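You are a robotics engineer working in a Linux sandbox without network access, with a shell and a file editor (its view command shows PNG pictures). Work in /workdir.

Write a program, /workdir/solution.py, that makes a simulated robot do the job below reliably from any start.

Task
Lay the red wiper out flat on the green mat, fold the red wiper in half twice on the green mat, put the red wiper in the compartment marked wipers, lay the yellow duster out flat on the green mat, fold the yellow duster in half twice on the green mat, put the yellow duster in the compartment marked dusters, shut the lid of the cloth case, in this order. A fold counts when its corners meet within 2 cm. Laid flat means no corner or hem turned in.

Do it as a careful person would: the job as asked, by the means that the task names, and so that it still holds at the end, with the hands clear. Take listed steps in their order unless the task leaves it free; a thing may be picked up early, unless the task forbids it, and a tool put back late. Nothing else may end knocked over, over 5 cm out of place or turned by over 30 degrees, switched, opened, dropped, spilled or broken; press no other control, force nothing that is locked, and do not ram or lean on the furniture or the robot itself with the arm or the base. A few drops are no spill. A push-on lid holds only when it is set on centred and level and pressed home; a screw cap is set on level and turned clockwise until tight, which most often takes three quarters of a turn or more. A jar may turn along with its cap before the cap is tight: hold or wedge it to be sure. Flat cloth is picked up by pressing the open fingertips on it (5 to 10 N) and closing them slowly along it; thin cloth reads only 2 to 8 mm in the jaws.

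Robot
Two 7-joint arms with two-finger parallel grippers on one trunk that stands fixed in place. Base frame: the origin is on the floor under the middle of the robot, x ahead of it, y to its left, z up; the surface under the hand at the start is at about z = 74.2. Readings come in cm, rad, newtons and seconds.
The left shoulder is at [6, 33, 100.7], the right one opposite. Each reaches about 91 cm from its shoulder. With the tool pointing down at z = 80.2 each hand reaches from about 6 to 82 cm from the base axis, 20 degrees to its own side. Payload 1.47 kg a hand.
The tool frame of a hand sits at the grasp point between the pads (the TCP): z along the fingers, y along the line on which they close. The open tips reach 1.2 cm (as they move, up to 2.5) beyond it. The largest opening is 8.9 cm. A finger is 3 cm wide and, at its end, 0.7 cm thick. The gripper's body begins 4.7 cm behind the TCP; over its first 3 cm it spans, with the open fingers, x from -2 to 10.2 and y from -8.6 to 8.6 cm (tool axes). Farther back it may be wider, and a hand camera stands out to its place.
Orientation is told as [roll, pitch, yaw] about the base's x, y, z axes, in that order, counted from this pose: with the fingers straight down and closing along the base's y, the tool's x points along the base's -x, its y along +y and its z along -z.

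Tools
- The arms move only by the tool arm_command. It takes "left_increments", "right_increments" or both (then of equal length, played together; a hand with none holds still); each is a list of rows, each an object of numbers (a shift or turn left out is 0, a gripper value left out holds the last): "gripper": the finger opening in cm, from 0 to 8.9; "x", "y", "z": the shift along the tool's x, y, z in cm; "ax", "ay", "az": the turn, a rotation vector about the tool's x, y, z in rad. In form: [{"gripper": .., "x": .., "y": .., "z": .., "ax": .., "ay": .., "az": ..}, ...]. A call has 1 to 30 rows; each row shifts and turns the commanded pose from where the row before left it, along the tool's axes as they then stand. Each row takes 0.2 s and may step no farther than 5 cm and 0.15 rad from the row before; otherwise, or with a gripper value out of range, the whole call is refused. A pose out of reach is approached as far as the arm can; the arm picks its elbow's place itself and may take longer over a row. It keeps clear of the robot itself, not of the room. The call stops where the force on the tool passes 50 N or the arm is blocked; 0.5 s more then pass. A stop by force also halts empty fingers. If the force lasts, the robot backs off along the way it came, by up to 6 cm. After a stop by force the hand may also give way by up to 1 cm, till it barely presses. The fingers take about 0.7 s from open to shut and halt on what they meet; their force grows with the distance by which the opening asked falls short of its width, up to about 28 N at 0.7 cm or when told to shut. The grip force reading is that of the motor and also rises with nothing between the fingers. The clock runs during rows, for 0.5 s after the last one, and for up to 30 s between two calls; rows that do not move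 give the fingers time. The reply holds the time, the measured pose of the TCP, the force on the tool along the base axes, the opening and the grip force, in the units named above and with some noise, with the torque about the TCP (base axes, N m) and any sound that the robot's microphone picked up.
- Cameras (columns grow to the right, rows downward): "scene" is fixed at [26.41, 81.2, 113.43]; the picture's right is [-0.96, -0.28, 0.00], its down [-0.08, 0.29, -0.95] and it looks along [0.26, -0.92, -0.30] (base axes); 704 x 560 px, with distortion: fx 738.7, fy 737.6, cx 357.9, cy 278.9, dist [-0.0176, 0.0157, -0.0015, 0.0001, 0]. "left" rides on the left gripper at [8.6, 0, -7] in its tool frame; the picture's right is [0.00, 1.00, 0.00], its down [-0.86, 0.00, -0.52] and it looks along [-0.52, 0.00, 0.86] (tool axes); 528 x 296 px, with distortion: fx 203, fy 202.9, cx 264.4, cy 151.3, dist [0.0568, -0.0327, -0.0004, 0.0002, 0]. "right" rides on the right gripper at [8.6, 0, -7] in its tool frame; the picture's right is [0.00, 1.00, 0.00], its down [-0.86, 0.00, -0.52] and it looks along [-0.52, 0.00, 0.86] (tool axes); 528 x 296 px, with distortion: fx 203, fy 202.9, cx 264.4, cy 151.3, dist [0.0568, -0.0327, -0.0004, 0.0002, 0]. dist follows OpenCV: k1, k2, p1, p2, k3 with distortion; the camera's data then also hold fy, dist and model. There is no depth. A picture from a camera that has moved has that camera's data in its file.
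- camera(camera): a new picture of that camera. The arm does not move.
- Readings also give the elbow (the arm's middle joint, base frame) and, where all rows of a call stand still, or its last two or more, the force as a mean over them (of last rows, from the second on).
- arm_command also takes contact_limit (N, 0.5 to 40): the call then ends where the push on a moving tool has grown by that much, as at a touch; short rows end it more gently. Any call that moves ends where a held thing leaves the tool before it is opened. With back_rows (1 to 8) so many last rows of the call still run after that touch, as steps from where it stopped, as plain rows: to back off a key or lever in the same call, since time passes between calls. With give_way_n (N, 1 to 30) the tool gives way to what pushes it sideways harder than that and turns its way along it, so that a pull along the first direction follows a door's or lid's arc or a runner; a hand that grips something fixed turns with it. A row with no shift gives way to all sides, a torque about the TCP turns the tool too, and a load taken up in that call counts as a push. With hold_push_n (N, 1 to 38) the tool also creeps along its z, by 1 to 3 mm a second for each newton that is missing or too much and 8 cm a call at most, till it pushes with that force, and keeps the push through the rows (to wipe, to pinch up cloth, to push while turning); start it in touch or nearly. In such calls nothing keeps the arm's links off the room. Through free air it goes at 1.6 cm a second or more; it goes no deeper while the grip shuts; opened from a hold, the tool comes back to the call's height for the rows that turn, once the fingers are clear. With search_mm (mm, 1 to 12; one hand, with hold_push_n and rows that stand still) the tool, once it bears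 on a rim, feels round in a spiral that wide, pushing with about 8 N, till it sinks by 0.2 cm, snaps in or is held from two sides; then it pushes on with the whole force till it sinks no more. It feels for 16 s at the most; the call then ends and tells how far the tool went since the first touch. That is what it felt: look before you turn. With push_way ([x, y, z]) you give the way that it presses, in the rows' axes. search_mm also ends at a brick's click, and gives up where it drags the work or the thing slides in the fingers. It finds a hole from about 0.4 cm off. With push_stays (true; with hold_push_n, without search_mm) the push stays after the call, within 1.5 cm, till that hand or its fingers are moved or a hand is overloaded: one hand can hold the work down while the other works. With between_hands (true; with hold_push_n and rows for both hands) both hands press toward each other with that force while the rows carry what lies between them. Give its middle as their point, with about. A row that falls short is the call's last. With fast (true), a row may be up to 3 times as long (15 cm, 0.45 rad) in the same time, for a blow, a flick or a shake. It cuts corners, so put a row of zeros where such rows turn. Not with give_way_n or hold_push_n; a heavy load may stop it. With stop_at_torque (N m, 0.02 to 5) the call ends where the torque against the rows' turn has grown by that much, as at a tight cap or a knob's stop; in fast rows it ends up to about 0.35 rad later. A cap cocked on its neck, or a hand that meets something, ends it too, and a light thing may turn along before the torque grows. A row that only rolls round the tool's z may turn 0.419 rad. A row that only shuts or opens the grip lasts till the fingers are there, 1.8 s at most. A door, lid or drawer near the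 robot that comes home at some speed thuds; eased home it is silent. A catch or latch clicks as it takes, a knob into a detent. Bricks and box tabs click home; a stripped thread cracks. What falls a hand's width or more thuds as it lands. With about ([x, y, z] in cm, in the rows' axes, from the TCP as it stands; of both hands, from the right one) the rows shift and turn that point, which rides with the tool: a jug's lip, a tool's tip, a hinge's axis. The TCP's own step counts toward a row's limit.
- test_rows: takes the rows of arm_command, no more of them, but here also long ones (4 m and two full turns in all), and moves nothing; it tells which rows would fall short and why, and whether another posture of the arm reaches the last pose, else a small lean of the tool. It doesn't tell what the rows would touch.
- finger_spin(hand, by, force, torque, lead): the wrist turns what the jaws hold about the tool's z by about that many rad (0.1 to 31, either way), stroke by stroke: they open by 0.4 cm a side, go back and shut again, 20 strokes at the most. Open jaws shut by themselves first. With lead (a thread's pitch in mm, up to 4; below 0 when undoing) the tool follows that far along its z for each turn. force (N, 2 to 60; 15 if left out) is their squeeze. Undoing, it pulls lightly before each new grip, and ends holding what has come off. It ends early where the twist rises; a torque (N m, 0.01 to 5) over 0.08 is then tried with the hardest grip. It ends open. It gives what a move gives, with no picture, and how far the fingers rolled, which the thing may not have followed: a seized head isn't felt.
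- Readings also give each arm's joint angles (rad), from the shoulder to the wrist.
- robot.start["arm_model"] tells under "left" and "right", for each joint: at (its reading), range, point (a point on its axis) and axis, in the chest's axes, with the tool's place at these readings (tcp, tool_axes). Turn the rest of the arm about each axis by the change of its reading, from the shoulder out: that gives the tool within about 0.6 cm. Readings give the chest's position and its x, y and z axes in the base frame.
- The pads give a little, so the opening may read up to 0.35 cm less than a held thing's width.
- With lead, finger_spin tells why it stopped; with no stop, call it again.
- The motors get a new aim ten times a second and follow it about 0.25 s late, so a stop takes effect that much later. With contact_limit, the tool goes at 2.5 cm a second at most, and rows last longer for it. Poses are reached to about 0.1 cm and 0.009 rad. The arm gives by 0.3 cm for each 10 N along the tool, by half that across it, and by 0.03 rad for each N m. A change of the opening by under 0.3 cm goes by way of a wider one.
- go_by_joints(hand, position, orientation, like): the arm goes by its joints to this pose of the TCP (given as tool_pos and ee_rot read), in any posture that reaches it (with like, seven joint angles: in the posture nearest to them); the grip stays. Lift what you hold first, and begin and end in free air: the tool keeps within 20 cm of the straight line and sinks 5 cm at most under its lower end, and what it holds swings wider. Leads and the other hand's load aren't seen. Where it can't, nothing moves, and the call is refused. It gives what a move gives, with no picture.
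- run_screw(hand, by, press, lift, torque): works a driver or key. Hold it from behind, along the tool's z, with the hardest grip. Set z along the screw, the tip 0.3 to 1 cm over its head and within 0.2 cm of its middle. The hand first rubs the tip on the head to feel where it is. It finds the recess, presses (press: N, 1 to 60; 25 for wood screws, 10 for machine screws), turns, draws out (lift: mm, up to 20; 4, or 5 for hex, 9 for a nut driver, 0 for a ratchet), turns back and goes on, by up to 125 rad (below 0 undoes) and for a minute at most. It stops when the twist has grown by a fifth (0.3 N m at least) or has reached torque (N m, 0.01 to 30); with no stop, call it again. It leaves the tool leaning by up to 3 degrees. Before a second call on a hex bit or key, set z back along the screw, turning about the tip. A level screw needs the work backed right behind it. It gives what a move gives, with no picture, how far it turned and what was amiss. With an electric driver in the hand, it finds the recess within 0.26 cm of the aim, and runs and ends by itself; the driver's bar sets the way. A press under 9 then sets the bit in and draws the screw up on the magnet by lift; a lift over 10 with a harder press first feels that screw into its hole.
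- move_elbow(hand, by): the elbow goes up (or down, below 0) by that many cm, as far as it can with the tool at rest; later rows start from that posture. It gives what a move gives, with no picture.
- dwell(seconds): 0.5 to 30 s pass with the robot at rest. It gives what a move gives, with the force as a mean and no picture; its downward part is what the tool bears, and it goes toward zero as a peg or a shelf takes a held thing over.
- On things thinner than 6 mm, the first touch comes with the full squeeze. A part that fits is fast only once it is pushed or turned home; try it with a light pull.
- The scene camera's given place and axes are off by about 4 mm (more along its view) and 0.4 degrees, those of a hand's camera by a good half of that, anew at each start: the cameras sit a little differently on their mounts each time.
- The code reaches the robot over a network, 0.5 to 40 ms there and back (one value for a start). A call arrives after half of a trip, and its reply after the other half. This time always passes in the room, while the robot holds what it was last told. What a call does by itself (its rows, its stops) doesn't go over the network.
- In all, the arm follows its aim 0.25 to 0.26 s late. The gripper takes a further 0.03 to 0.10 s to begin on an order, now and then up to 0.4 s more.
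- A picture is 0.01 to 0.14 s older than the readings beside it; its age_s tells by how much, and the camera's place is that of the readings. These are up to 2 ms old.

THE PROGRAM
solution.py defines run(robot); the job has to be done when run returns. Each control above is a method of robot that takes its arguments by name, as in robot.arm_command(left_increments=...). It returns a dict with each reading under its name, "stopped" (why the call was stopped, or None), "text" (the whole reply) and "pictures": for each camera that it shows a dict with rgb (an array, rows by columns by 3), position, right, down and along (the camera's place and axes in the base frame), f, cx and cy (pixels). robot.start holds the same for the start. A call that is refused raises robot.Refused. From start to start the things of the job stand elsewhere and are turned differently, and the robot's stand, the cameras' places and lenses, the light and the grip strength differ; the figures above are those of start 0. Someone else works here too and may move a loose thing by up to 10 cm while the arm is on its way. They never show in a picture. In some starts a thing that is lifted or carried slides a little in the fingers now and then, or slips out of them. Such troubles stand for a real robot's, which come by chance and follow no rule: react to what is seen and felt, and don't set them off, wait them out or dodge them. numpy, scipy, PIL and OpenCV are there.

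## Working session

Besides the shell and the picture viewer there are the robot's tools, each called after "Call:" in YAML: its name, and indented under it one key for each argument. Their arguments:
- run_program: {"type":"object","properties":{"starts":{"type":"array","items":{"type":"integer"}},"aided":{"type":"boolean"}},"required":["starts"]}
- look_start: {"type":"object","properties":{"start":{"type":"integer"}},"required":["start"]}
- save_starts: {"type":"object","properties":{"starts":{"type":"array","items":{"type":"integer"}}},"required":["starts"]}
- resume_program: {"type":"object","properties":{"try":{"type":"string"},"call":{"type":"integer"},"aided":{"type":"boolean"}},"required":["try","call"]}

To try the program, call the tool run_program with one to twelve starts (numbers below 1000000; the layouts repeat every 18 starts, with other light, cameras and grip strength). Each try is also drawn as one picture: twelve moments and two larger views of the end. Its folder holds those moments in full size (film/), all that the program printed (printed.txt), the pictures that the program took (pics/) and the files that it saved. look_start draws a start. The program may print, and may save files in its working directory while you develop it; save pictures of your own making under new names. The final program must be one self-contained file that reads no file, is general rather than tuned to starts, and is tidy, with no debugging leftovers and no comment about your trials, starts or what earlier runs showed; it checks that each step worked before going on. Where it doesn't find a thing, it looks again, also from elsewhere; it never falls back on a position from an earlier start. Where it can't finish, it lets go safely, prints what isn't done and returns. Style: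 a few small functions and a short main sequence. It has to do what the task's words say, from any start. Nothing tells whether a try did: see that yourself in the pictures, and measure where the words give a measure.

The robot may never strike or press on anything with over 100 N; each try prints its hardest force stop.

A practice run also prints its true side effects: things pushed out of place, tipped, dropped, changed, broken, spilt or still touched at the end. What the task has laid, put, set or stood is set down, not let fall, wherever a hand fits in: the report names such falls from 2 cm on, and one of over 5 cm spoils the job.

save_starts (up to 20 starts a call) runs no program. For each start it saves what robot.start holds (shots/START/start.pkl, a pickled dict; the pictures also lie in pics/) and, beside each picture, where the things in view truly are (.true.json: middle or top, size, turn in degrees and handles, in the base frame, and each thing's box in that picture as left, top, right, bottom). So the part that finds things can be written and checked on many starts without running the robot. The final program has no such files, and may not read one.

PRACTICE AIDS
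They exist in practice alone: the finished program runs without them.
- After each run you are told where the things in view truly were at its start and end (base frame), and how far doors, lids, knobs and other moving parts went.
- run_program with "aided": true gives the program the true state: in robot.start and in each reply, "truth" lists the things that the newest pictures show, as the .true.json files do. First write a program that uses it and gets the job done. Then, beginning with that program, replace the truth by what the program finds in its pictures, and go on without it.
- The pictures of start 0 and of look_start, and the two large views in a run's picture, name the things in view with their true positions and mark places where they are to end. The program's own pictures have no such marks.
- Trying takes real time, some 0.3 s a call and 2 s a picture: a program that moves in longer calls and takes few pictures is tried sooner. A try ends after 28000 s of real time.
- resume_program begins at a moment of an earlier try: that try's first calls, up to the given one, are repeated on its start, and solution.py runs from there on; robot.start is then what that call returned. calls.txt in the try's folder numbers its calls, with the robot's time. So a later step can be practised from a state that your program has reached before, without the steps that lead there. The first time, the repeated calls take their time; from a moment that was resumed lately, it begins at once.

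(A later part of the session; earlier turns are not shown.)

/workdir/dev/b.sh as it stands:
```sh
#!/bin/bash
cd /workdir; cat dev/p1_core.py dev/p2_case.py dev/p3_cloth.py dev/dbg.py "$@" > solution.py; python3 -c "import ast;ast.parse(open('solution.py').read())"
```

```bash
cd /workdir; wc -l src/*; cat src/b.sh; cat src/a_core.py
```

```text
  315 src/a_core.py
    5 src/b.sh
  182 src/b_case.py
  519 src/c_cloth.py
   54 src/spy.py
 1075 total
#!/bin/bash
# b.sh final | b.sh [extra files]
cd /workdir
if [ "$1" = final ]; then cat src/a_core.py src/b_case.py src/c_cloth.py > solution.py; else cat src/a_core.py src/b_case.py src/c_cloth.py src/spy.py "$@" > solution.py; fi
python3 -c "import ast;ast.parse(open('solution.py').read())"
"""Lays out, folds and stows the red wiper and the yellow duster, and shuts the cloth case.

The case is parked beside the mat while a cloth is worked on, fetched for loading, and put back at the end.
Each fold is made by pinching the cloth's midline at both ends, letting the halves hang and laying them down.
Lengths are in cm, angles in rad, forces in N.
"""
from collections import namedtuple
from contextlib import suppress

import cv2
import numpy as np
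from scipy.ndimage import gaussian_filter, gaussian_filter1d, minimum_filter1d
from scipy.optimize import minimize
from scipy.spatial.transform import Rotation
from scipy.stats import theilslopes

HANDS = ("left", "right")
SHOULDER = {"left": np.array([6.0, 33.0, 100.7]), "right": np.array([6.0, -33.0, 100.7])}
REST = {"left": np.array([38.0, 42.0]), "right": np.array([40.0, -48.0])}
LEAST_TURN = {"left": -0.2, "right": 0.3}   # where each wrist's full circle begins, from the arm's own direction
TOOL_DOWN = np.diag([-1.0, 1.0, -1.0])
TABLE = 74.2          # height of the work surface
TIP = 2.5             # the shut fingertips reach this far beyond the TCP
LOW = TABLE + 14      # TCP height that clears cloth
CLEAR = TABLE + 34    # TCP height that clears the open lid
CELL = 0.2            # size of a cell of the table maps
ORIGIN = np.array([10.0, -95.0])
MAP_SHAPE = (500, 880)
LOOKOUTS = np.array([[64.0, -5], [64, -35], [55, 30], [45, -55], [40, -10], [50, 55]])

Corner = namedtuple("Corner", "point inward angle")
Edge = namedtuple("Edge", "middle along length")
Grasp = namedtuple("Grasp", "pose side")   # side: the sign of the tool's y toward the finger that moves, 0 for both


class Trouble(Exception):
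    """A step has failed and can be tried again."""


class Spoilt(Exception):
    """The cloth has lost its shape and has to be laid out anew."""


# ---------------------------------------------------------------- geometry

def unit(v):
    return np.asarray(v, float) / max(np.linalg.norm(v), 1e-9)


def cross(a, b):
    return a[..., 0] * b[..., 1] - a[..., 1] * b[..., 0]


def way(angle):
    return np.array([np.cos(angle), np.sin(angle)])


def leftward(v):
    return np.array([-v[1], v[0]])


def bearing(v):
    return float(np.arctan2(v[1], v[0]))


def wrapped(angle):
    return (angle + np.pi) % (2 * np.pi) - np.pi


def level(points, z):
    """Points of the table's plan, put at a height."""
    return np.concatenate([points, np.full((*points.shape[:-1], 1), z)], -1)


def pose(xy, z, heading, lean=(0.0, 0.0)):
    """A hand's pose: the TCP, the way its camera faces, and the way (and angle) its fingers lean."""
    return np.array([xy[0], xy[1], z, heading, lean[0], lean[1]], float)


def shifted(p, xy=(0.0, 0.0), z=0.0):
    return p + pose(xy, z, 0)


def axes(p):
    return (Rotation.from_rotvec([p[5], -p[4], 0]) * Rotation.from_euler("z", p[3])).as_matrix() @ TOOL_DOWN


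def tips(opening):
    """How far the fingertips reach beyond the TCP."""
    return 5.5 * np.cos(np.arcsin(opening / 11 - 0.149)) - 3.0


def outward(hand, xy):
    return unit(np.asarray(xy)[:2] - SHOULDER[hand][:2])


def twist(hand, p):
    """How far the wrist is turned from the middle of its range."""
    return p[3] - bearing(outward(hand, p)) - LEAST_TURN[hand] - np.pi


def aim(hand, xy, z, heading, lean=(0.0, 0.0)):
    """A pose with its heading counted so that it lies within the wrist's range."""
    p = pose(xy, z, heading, lean)
    p[3] += wrapped(twist(hand, p)) - twist(hand, p)
    return p


def stretch(hand, p):
    """Distance from the shoulder to the wrist; the arm spans 64.8 cm."""
    along, to_shoulder = axes(p)[:, 2], SHOULDER[hand] - p[:3]
    wrist = p[:3] - 24.7 * along + 7.6 * unit(to_shoulder - along * (to_shoulder @ along))
    return np.linalg.norm(wrist - SHOULDER[hand])


def within_reach(hand, p):
    """The pose, turned no farther than the wrist allows and leaning as little as the arm's length demands."""
    p = p.copy()
    p[3] += np.clip(twist(hand, p), -3.0, 3.0) - twist(hand, p)
    for _ in range(40):
        if stretch(hand, p) > (63.6 if p[2] < LOW else 62.5):
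            p[4:] += 0.025 * outward(hand, p)
    return p


# ---------------------------------------------------------------- seeing

def to_cells(xy):
    return (np.asarray(xy) - ORIGIN) / CELL


def from_cells(cells):
    return np.asarray(cells) * CELL + ORIGIN


def opened(mask, size):
    return cv2.morphologyEx(mask.astype(np.uint8), cv2.MORPH_OPEN, np.ones((size, size)))


class View:
    """One picture of a hand's camera, sorted into colours, with the camera's geometry."""

    def __init__(self, picture):
        self.camera = dict(picture)
        self.rgb = rgb = cv2.GaussianBlur(np.asarray(picture["rgb"], np.float32), (3, 3), 0.6) + 4
        warm, cool = np.log(rgb[..., 0] / rgb[..., 1]), np.log(rgb[..., 2] / rgb[..., 1])
        pale = (np.hypot(warm, cool) < 0.22) & (rgb.min(-1) > 110)
        if pale.sum() > 2000:
            warm, cool = warm - np.median(warm[pale]), cool - np.median(cool[pale])
        self.colour = {"red": (warm > 0.27) & (cool > -0.45) & (warm > -1.2 * cool),
                       "yellow": (cool < -0.6) & (warm > -0.25) & (warm < 0.5),
                       "green": (warm < -0.25) & (cool > -0.5) & (cool < -0.03),
                       "blue": (cool - warm > 0.18) & (cool > 0) & (warm < 0) & (rgb[..., 0] < 105),
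                       "pale": (np.hypot(warm, cool) < 0.15) & (rgb.min(-1) > 80)}
        _, parts = cv2.connectedComponents(opened((rgb.max(-1) < 95) & (np.hypot(warm, cool) < 0.17), 5))
        self.fingers = np.isin(parts, parts[-3][parts[-3] > 0])
        self.clear = cv2.dilate(self.fingers.astype(np.uint8), np.ones((9, 9))) == 0

    def pixels(self, points):
        """Where points show in the picture, and whether the lens takes them in at all."""
        c = self.camera
        d = np.asarray(points, np.float32) - np.float32(c["position"])
        depth = np.maximum(d @ np.float32(c["along"]), 0.01)
        x, y = d @ np.float32(c["right"]) / depth, d @ np.float32(c["down"]) / depth
        k1, k2, p1, p2, k3 = map(float, c["dist"])
        r2 = np.minimum(x * x + y * y, 2.4)
        bend = 1 + r2 * (k1 + r2 * (k2 + r2 * k3))
        u = c["f"] * (x * bend + 2 * p1 * x * y + p2 * (r2 + 2 * x * x)) + c["cx"]
        v = c["fy"] * (y * bend + p1 * (r2 + 2 * y * y) + 2 * p2 * x * y) + c["cy"]
        return np.stack([u, v], -1).astype(np.float32), r2 < 2.4

    def sample(self, image, points):
        """An image of this camera, read off at a grid of points in the room."""
        uv, seen = self.pixels(points)
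        uv[~seen] = -9
        return cv2.remap(np.float32(image), uv, None, cv2.INTER_LINEAR)

    def from_above(self, image, z=TABLE):
        """An image of this camera, laid on the level plane at height z as a table map."""
        return self.sample(image, level(from_cells(np.moveaxis(np.indices(MAP_SHAPE), 0, -1)), z))

    def true_up(self, p, opening):
        """Shifts the camera's place so that the two fingertips show where they are."""
        ends = p[:3] + np.array([[1.5, side * (opening / 2 + 0.35), tips(opening)] for side in (-1, 1)]) @ axes(p).T
        errors = []
        for u, v in self.pixels(ends)[0]:
            left, top = int(u) - 18, int(v) - 14
            rows, columns = np.nonzero(self.fingers[top:top + 30, left:left + 36])
            if len(rows) == 0 or not 0 < rows.min() < 24:
                return
            errors.append([left + columns[rows < rows.min() + 6].mean() - u, top + rows.min() - v])
        c = self.camera
        scale = (ends[0] - c["position"]) @ c["along"] / c["f"]
        c["position"] = c["position"] - scale * np.mean(errors, 0) @ [c["right"], c["down"]]


# ---------------------------------------------------------------- moving

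def row_between(a, b, grip=None):
    frame = axes(a)
    step = [*(frame.T @ (b[:3] - a[:3])), *Rotation.from_matrix(frame.T @ axes(b)).as_rotvec()]
    row = dict(zip(("x", "y", "z", "ax", "ay", "az"), map(float, step)))
    return row if grip is None else {**row, "gripper": float(grip)}


def resting(hand):
    return aim(hand, REST[hand], CLEAR + 2, np.pi)


class Rig:
    """The two arms, moved through poses given in the base frame."""

    def __init__(self, robot):
        self.robot = robot
        self.state = robot.start

    def where(self, hand):
        place = np.array(self.state[hand + "_tool_pos"], float)
        frame = Rotation.from_euler("xyz", self.state[hand + "_ee_rot"]).as_matrix() @ TOOL_DOWN
        lean = unit(frame[:2, 2]) * np.arccos(np.clip(-frame[2, 2], -1, 1))
        upright = Rotation.from_rotvec([-lean[1], lean[0], 0]).as_matrix() @ frame
        roll = self.state[hand + "_joint angles"][6] * (1 if hand == "left" else -1)
        rough = bearing(outward(hand, place)) + np.pi + roll
        return pose(place, place[2], rough + wrapped(bearing(-upright[:2, 0]) - rough), lean)

    def opening(self, hand):
        return self.state[hand + "_gripper_width"]

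    def holds(self, hand):
        return 0.1 < self.opening(hand) < 1.6

    def command(self, rows, **options):
        """Runs rows; tells whether they ran to their end, which only an expected touch may prevent."""
        self.state = self.robot.arm_command(**{h + "_increments": r for h, r in rows.items()}, **options)
        if self.state["stopped"] and "contact_limit" not in options:
            raise Trouble(f"a move was stopped ({self.state['stopped']})")
        return not self.state["stopped"]

    def move(self, paths, speed=23.0, grip=None, **options):
        """Moves the hands together through their lists of poses; tells whether they got to the end."""
        knots = {h: np.vstack([self.where(h)] + [within_reach(h, p) for p in path]) for h, path in paths.items()}
        legs = np.abs(np.diff(np.stack(list(knots.values())), axis=1))
        beats = np.maximum(np.linalg.norm(legs[..., :3], axis=-1) / (0.2 * speed),
                           (legs[..., 3] + np.linalg.norm(legs[..., 4:], axis=-1)) / 0.145).max(0)
        clock = np.concatenate([[0], np.cumsum(np.maximum(np.ceil(beats - 0.01), 1))])
        for first in range(0, int(clock[-1]), 30):
            ticks = np.arange(first, min(first + 30, clock[-1]) + 1)
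            tracks = {h: np.stack([np.interp(ticks, clock, k) for k in knot.T], 1) for h, knot in knots.items()}
            if not self.command({h: [row_between(a, b, grip) for a, b in zip(t, t[1:])] for h, t in tracks.items()}, **options):
                return False
            for hand, track in tracks.items():
                miss = self.where(hand) - track[-1]
                if np.linalg.norm(miss[:3]) > 1.5 or abs(miss[3]) > 0.3:
                    raise Trouble(f"the {hand} arm fell short")
        return True

    def rise(self, hands, by, speed=23.0, **options):
        return self.move({h: [shifted(self.where(h), z=by)] for h in hands}, speed, **options)

    def grip(self, hands, opening):
        self.command({h: [{"gripper": opening}] for h in hands})

    def travel(self, goals, height=LOW, grip=None):
        """Moves empty hands up to a height, across, and down to their goals."""
        paths = {}
        for hand, goal in goals.items():
            here = self.where(hand)
            top = max(here[2], goal[2], height) if np.linalg.norm(goal[:2] - here[:2]) > 3 else here[2]
            paths[hand] = [shifted(here, z=top - here[2]), shifted(goal, z=top - goal[2]), goal]
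        self.move(paths, grip=grip)

    def look(self, hand):
        return View(self.robot.camera(camera=hand)["pictures"][hand])

    def look_closely(self, hand):
        view = self.look(hand)
        view.true_up(self.where(hand), self.opening(hand))
        return view

    def look_down(self, xy, distance, height=LOW):
        """Brings the nearer hand's camera over a spot of the table and the other hand to rest; takes a picture."""
        eye, other = HANDS if xy[1] > 10 else HANDS[::-1]
        goal = aim(eye, xy - [5.7, 0], TABLE + distance - 9.5, np.pi, (0.35, 0))
        self.travel({eye: goal, other: resting(other)}, height)
        if self.opening(eye) < 8:
            self.grip([eye], 8.9)
        return self.look(eye)

    def retreat(self):
        """Sets down whatever the hands hold, lets go and takes both hands clear."""
        holders = [h for h in HANDS if self.holds(h)]
        with suppress(Trouble):
            if holders:
                self.rise(holders, min(0, TABLE + 4.2 - min(self.where(h)[2] for h in holders)), contact_limit=14)
        with suppress(Trouble):
            self.command({h: [{"gripper": max(self.opening(h), 2.5)}] for h in HANDS})
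            self.rise([h for h in HANDS if self.where(h)[2] < CLEAR] or HANDS, 6)
        for hand in HANDS * 2:
            with suppress(Trouble):
                if np.linalg.norm(self.where(hand) - resting(hand)) > 2:
                    self.travel({hand: resting(hand)}, CLEAR)


def persist(rig, step, *arguments, tries=4):
    """Does a step, and begins it again when it fails."""
    for left in reversed(range(tries)):
        try:
            return step(rig, *arguments)
        except Trouble as trouble:
            if not left:
                raise
            print(f"{step.__name__}: {trouble}; trying again")
            rig.retreat()
```

```bash
cd /workdir; cat src/b_case.py; cat src/spy.py
```

```text
# ---------------------------------------------------------------- the mat and the case

MAT_HALF = 21.0
CASE_HALF = np.array([9.7, 19.2])   # half its depth (front to hinge) and half its length
CASE_HEIGHT = 4.5
HINGE = np.array([9.9, 4.7])        # from the middle of the foot: backward, up
LID = 20.4
LID_OPEN = np.radians(110)


def find_mat(views):
    """The middle of the green mat, or None unless the pictures show all of its sides."""
    points = from_cells(np.argwhere(opened(sum(v.from_above(v.colour["green"]) for v in views) > 0.6, 7)))
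    if len(points) * CELL ** 2 > 300:
        low, high = np.percentile(points, 0.1, axis=0), np.percentile(points, 99.9, axis=0)
        if np.abs((high - low) / 2 - MAT_HALF).max() < 1.5:
            return (low + high) / 2


def on_case(case, points):
    """Points (toward the hinge, along it, up) of a case at (x, y, turn), in the base frame."""
    points, back = np.asarray(points, float), way(case[2])
    return np.concatenate([case[:2] + points[..., :1] * back + points[..., 1:2] * leftward(back),
                           TABLE - 0.1 + points[..., 2:]], -1)


def on_lid(angle, out, side):
    return np.array([HINGE[0] - out * np.cos(angle), side, HINGE[1] + out * np.sin(angle)])


def case_faces(angle):
    """The outlines of the case's foot, walls and lid, in its own frame."""
    ring = np.array([[-1, -1], [-1, 1], [1, 1], [1, -1]]) * CASE_HALF
    faces = [[[*p, 0] for p in ring]]
    faces += [[[*a, 0], [*b, 0], [*b, CASE_HEIGHT], [*a, CASE_HEIGHT]] for a, b in zip(ring, np.roll(ring, 1, 0))]
    faces += [[on_lid(angle, out, side * CASE_HALF[1]) for out, side in ((0, -1), (0, 1), (LID, 1), (LID, -1))]]
    faces = np.array(faces, float)
    share = np.linspace(0, 1, 6, endpoint=False)[:, None]
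    return (faces[:, :, None] * (1 - share) + np.roll(faces, -1, 1)[:, :, None] * share).reshape(len(faces), -1, 3)


def case_evidence(view):
    """+1 where the picture shows the case or what lies in it, -1 where it shows something else."""
    blue = opened(view.colour["blue"], 3)
    outlines, _ = cv2.findContours(blue, cv2.RETR_EXTERNAL, cv2.CHAIN_APPROX_SIMPLE)
    solid = cv2.drawContours(np.zeros_like(blue), outlines, -1, 1, -1) > 0
    other = view.colour["pale"] | view.colour["green"]
    return (np.where(solid, 1, np.where(other, -1, 0)) * view.clear).astype(np.float32)


def case_match(case, views, evidence, angle):
    """The pixels that speak for a case standing there less those against it, and all the pixels that speak."""
    faces = on_case(case, case_faces(angle))
    agreed = total = 0.0
    for view, signs in zip(views, evidence):
        drawn = np.zeros(signs.shape, np.uint8)
        for outline in view.pixels(faces)[0]:
            cv2.fillPoly(drawn, [np.int32(np.clip(outline, -2000, 2000) * 16)], 255, cv2.LINE_AA, 4)
        agreed += cv2.sumElems(drawn * signs)[0] / 255
        total += cv2.sumElems(drawn * np.abs(signs))[0] / 255
    return agreed, total


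def rough_cases(views, evidence):
    """The few best places for the open case, from a coarse search of the whole table."""
    body = [[a, b, 2.0] for a in (-8, 0, 8) for b in (-17, -8, 0, 8, 17)]
    spots = np.array(body + [on_lid(LID_OPEN, out, b) for out in (9, 18) for b in (-17, -8, 0, 8, 17)])
    maps = {z: sum(v.from_above(e, TABLE + z) for v, e in zip(views, evidence)) for z in set(spots[:, 2])}
    places = np.stack(np.meshgrid(np.arange(34, 86, 1.5), np.arange(-70, 30, 1.5)), -1).reshape(-1, 2)
    found = []
    for turn in np.radians(np.arange(0, 360, 10)):
        offsets = on_case(np.array([0, 0, turn]), spots)[:, :2]
        score = sum(maps[z][tuple(np.int32(to_cells(places + d)).T)] for d, z in zip(offsets, spots[:, 2]))
        found.append((score.max(), np.array([*places[score.argmax()], turn])))
    return [case for _, case in sorted(found, key=lambda f: -f[0])[:5]]


def fit_case(views, guesses=(), angle=LID_OPEN):
    """The (x, y, turn) of the case with its lid at an angle, or None unless the pictures bear it out."""
    evidence = [case_evidence(v) for v in views]

    def misfit(case):
        return -case_match(case, views, evidence, angle)[0]

    case = min([*guesses, *rough_cases(views, evidence)], key=misfit)
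    for size in (3.0, 0.8):
        simplex = case + np.vstack([np.zeros(3), np.diag([size, size, size / 20])])
        case = minimize(misfit, case, method="Nelder-Mead", options={"initial_simplex": simplex, "xatol": 0.03, "fatol": 5}).x
    agreed, total = case_match(case, views, evidence, angle)
    seen = np.any([v.sample(v.clear, on_case(case, case_faces(angle)[:1])) > 0.5 for v in views], 0).mean()
    return case if agreed > 0.8 * max(total, 3000) and seen > 0.7 else None


def survey(rig):
    """Finds the mat and the case."""
    views = [View(rig.robot.start["pictures"][h]) for h in HANDS] + [rig.look_down(LOOKOUTS[0], 54, CLEAR)]
    for spot in LOOKOUTS[1:]:
        views.append(rig.look_down(spot, 54, CLEAR))
        mat, case = find_mat(views), fit_case(views)
        if mat is not None and case is not None:
            return mat, case
    raise Trouble("the mat or the case is not to be seen")


def find_case(rig, guess):
    """Looks for the open case where it is thought to be, then all over the table."""
    views = []
    for spot in [guess[:2] + [4, 0], *LOOKOUTS]:
        views.append(rig.look_down(spot, 50, CLEAR))
        case = fit_case(views, [guess])
        if case is not None:
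            return case
    raise Trouble("the open case is not to be seen")


def carry_case(rig, case, goal, turning_spot):
    """Lifts the case a little by its divider, turns it over a free spot and sets it down at the goal."""
    first, last = (aim("right", c[:2] + 2.0 * way(c[2]), TABLE + 4.4, c[2]) for c in (case, goal))
    rig.travel({"right": shifted(first, z=6)}, CLEAR, grip=2.8)
    view = rig.look("right")
    agreed, total = case_match(case, [view], [case_evidence(view)], LID_OPEN)
    if agreed < 0.8 * total or not rig.move({"right": [first]}, contact_limit=8):
        raise Trouble("the case is no longer where it was seen")
    rig.grip(["right"], 0)
    rig.rise(["right"], 1.3, 6)
    if not rig.holds("right") or rig.state["right_ft_force"][2] > -4:
        raise Trouble("the case has not come up with the hand")
    route = [pose(turning_spot, first[2], p[3]) for p in (first, last) if abs(last[3] - first[3]) > 0.4] + [last]
    rig.move({"right": [shifted(p, z=1.3) for p in route]}, 15)
    rig.move({"right": [shifted(last, z=-0.2)]}, contact_limit=14)
    rig.grip(["right"], 2.0)
    rig.rise(["right"], 7)


def move_case(rig, mat, case, goal):
    """Carries the case till it is seen to stand at the goal. The array `case` follows its place."""
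    for _ in range(4):
        case[:] = find_case(rig, case)
        if np.linalg.norm(case[:2] - goal[:2]) < 2 and abs(wrapped(case[2] - goal[2])) < 0.2:
            return
        carry_case(rig, case, goal, np.array([max(mat[0], 50), mat[1] - 35]))
        case[:] = goal
    raise Trouble("the case does not get to its place")


def lid_hold(case, angle, heading):
    """The pose and the opening with which the lid's edge, at an angle, lies against the front finger."""
    back = way(case[2])
    opening = np.interp(angle, np.radians([45, 70]), [8.9, 4.0])
    edge = on_case(case, on_lid(angle, LID, 0) + [max(0, LID * np.cos(angle) - LID + 0.9), 0, 0])
    p = within_reach("right", pose(edge[:2] + opening / 2 * back, edge[2], heading, 0.15 * back * (angle < 1)))
    frame = axes(p)
    rear = frame[:, 1] * np.sign(frame[:2, 1] @ back)
    overlap = 3.0 if angle > 1 else min(3.0, opening * (np.tan(angle) + rear[2]) - 0.8)
    slack = np.interp(angle, np.radians([70, 90]), [0, 2.0])
    p[:3] = edge + (opening / 2 - slack) * rear + (overlap - tips(opening)) * frame[:, 2]
    return p, opening


def shut_lid(rig, case):
    """Takes the lid's edge between the open fingers and leads it down; checks that the case is shut."""
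    if fit_case([rig.look_down(case[:2] + [4, 0], 50, CLEAR)], [case]) is not None or not is_shut(rig, case):
        case[:] = find_case(rig, case)
        choices = [aim("right", case[:2], 0, case[2] + turn) for turn in (np.pi / 2, -np.pi / 2)]
        heading = min(choices, key=lambda p: abs(twist("right", p)))[3]
        holds = [lid_hold(case, angle, heading) for angle in np.radians(np.r_[110:30:-5, 30:-1:-2.5])]
        rig.travel({"right": shifted(holds[0][0], z=7)}, CLEAR, grip=6.0)
        if not rig.move({"right": [holds[0][0]]}, contact_limit=6):
            raise Trouble("the lid is not where it was seen")
        rig.command({"right": [row_between(a, b, opening) for (a, _), (b, opening) in zip(holds, holds[1:])]})
        rig.rise(["right"], 8, 8)
        if not is_shut(rig, case):
            raise Trouble("the lid is not shut")


def is_shut(rig, case):
    """Whether the case is seen with its lid down and no cloth showing."""
    view = rig.look_down(case[:2] + [4, 0], 50, CLEAR)
    found = fit_case([view], [case], angle=0.0)
    return found is not None and max(view.sample(view.colour[c], on_case(found, case_faces(0.0))).mean() for c in ("red", "yellow")) < 0.05




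# ================================================================ development hooks
import os, time, glob, builtins, traceback
START = int(os.getcwd().split('start')[-1].split('_')[0]) if 'start' in os.getcwd() else -1
def _r(x):
    if isinstance(x, (np.ndarray, float, np.floating)): return np.round(x, 2).tolist()
    if isinstance(x, (tuple, list)): return [_r(y) for y in x]
    if isinstance(x, Outline): return f'area={x.area:.0f} whole={x.whole} mid={_r(x.middle)} size={_r(x.size(np.array([1., .3])))} flaw={x.flaw():.2f}'
    if isinstance(x, dict): return {k: _r(v) for k, v in x.items()}
    return x
def log(*a):
    with open('log.txt', 'a') as f: builtins.print(*[_r(x) for x in a], file=f)
def print(*a):
    log('PRINT', *a)
    if a[0].startswith(('Done', 'Giving')): builtins.print(a[0][:150])
class Spy:
    def __init__(self, robot):
        self.r = robot; self.start = robot.start; self.Refused = robot.Refused; self.n = 0; self.t0 = time.time(); self.truth = {}
    def __getattr__(self, name):
        def call(**kw):
            r = getattr(self.r, name)(**kw); self.n += 1
            for t in r.get('truth') or []: self.truth[t['name']] = t
            if name == 'camera':
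                log(f'#{self.n} pic', max(glob.glob('pics/*.png'), key=lambda f: int(f[5:].split('_')[0])), *([] if kw['camera'] == 'scene' else [Rig.where(RIG, kw['camera']), RIG.opening(kw['camera'])]))
            elif 'time_s' in r:
                hs = [h for h in HANDS if h + '_increments' in kw or kw.get('hand') == h] or HANDS
                log(f"#{self.n} t={r['time_s']} real={time.time()-self.t0:.0f}", *[f"{h[0]}:{r[h+'_tool_pos']} f={r[h+'_ft_force']} w={r[h+'_gripper_width']} j7={r[h+'_joint angles'][6]}" for h in hs], str(r['stopped'] or '')[:110], *[l for l in r['text'].split('\n') if 'sound' in l or 'short' in l or 'heard' in l])
            return r
        return call
def _wrap(name, enter):
    f = globals()[name]
    def g(*a, **k):
        if enter: log('>>', name)
        out = f(*a, **k)
        if not enter: log('==', name, out)
        return out
    g.__name__ = name; globals()[name] = g
for _n in 'find_cloth find_edge bared_width fit_case find_mat is_shut'.split(): _wrap(_n, False)
for _n in 'carry_case open_up lay_out unroll lay_flat fold_first fold_second fold_down stow shut_lid put_away'.split(): _wrap(_n, True)
_init = Rig.__init__
def _rig_init(self, robot):
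    global RIG
    RIG = self; _init(self, Spy(robot))
Rig.__init__ = _rig_init
_true = View.true_up
def _true_up(self, p, opening):
    before = np.array(self.camera['position']); _true(self, p, opening); log('== true_up', (self.camera['position'] - before) @ axes(p))
View.true_up = _true_up
_run = run
def run(robot):
    try: (experiment if 'experiment' in globals() else _run)(robot)
    except Exception:
        log('CRASH', traceback.format_exc()); builtins.print(traceback.format_exc()[-300:])
```

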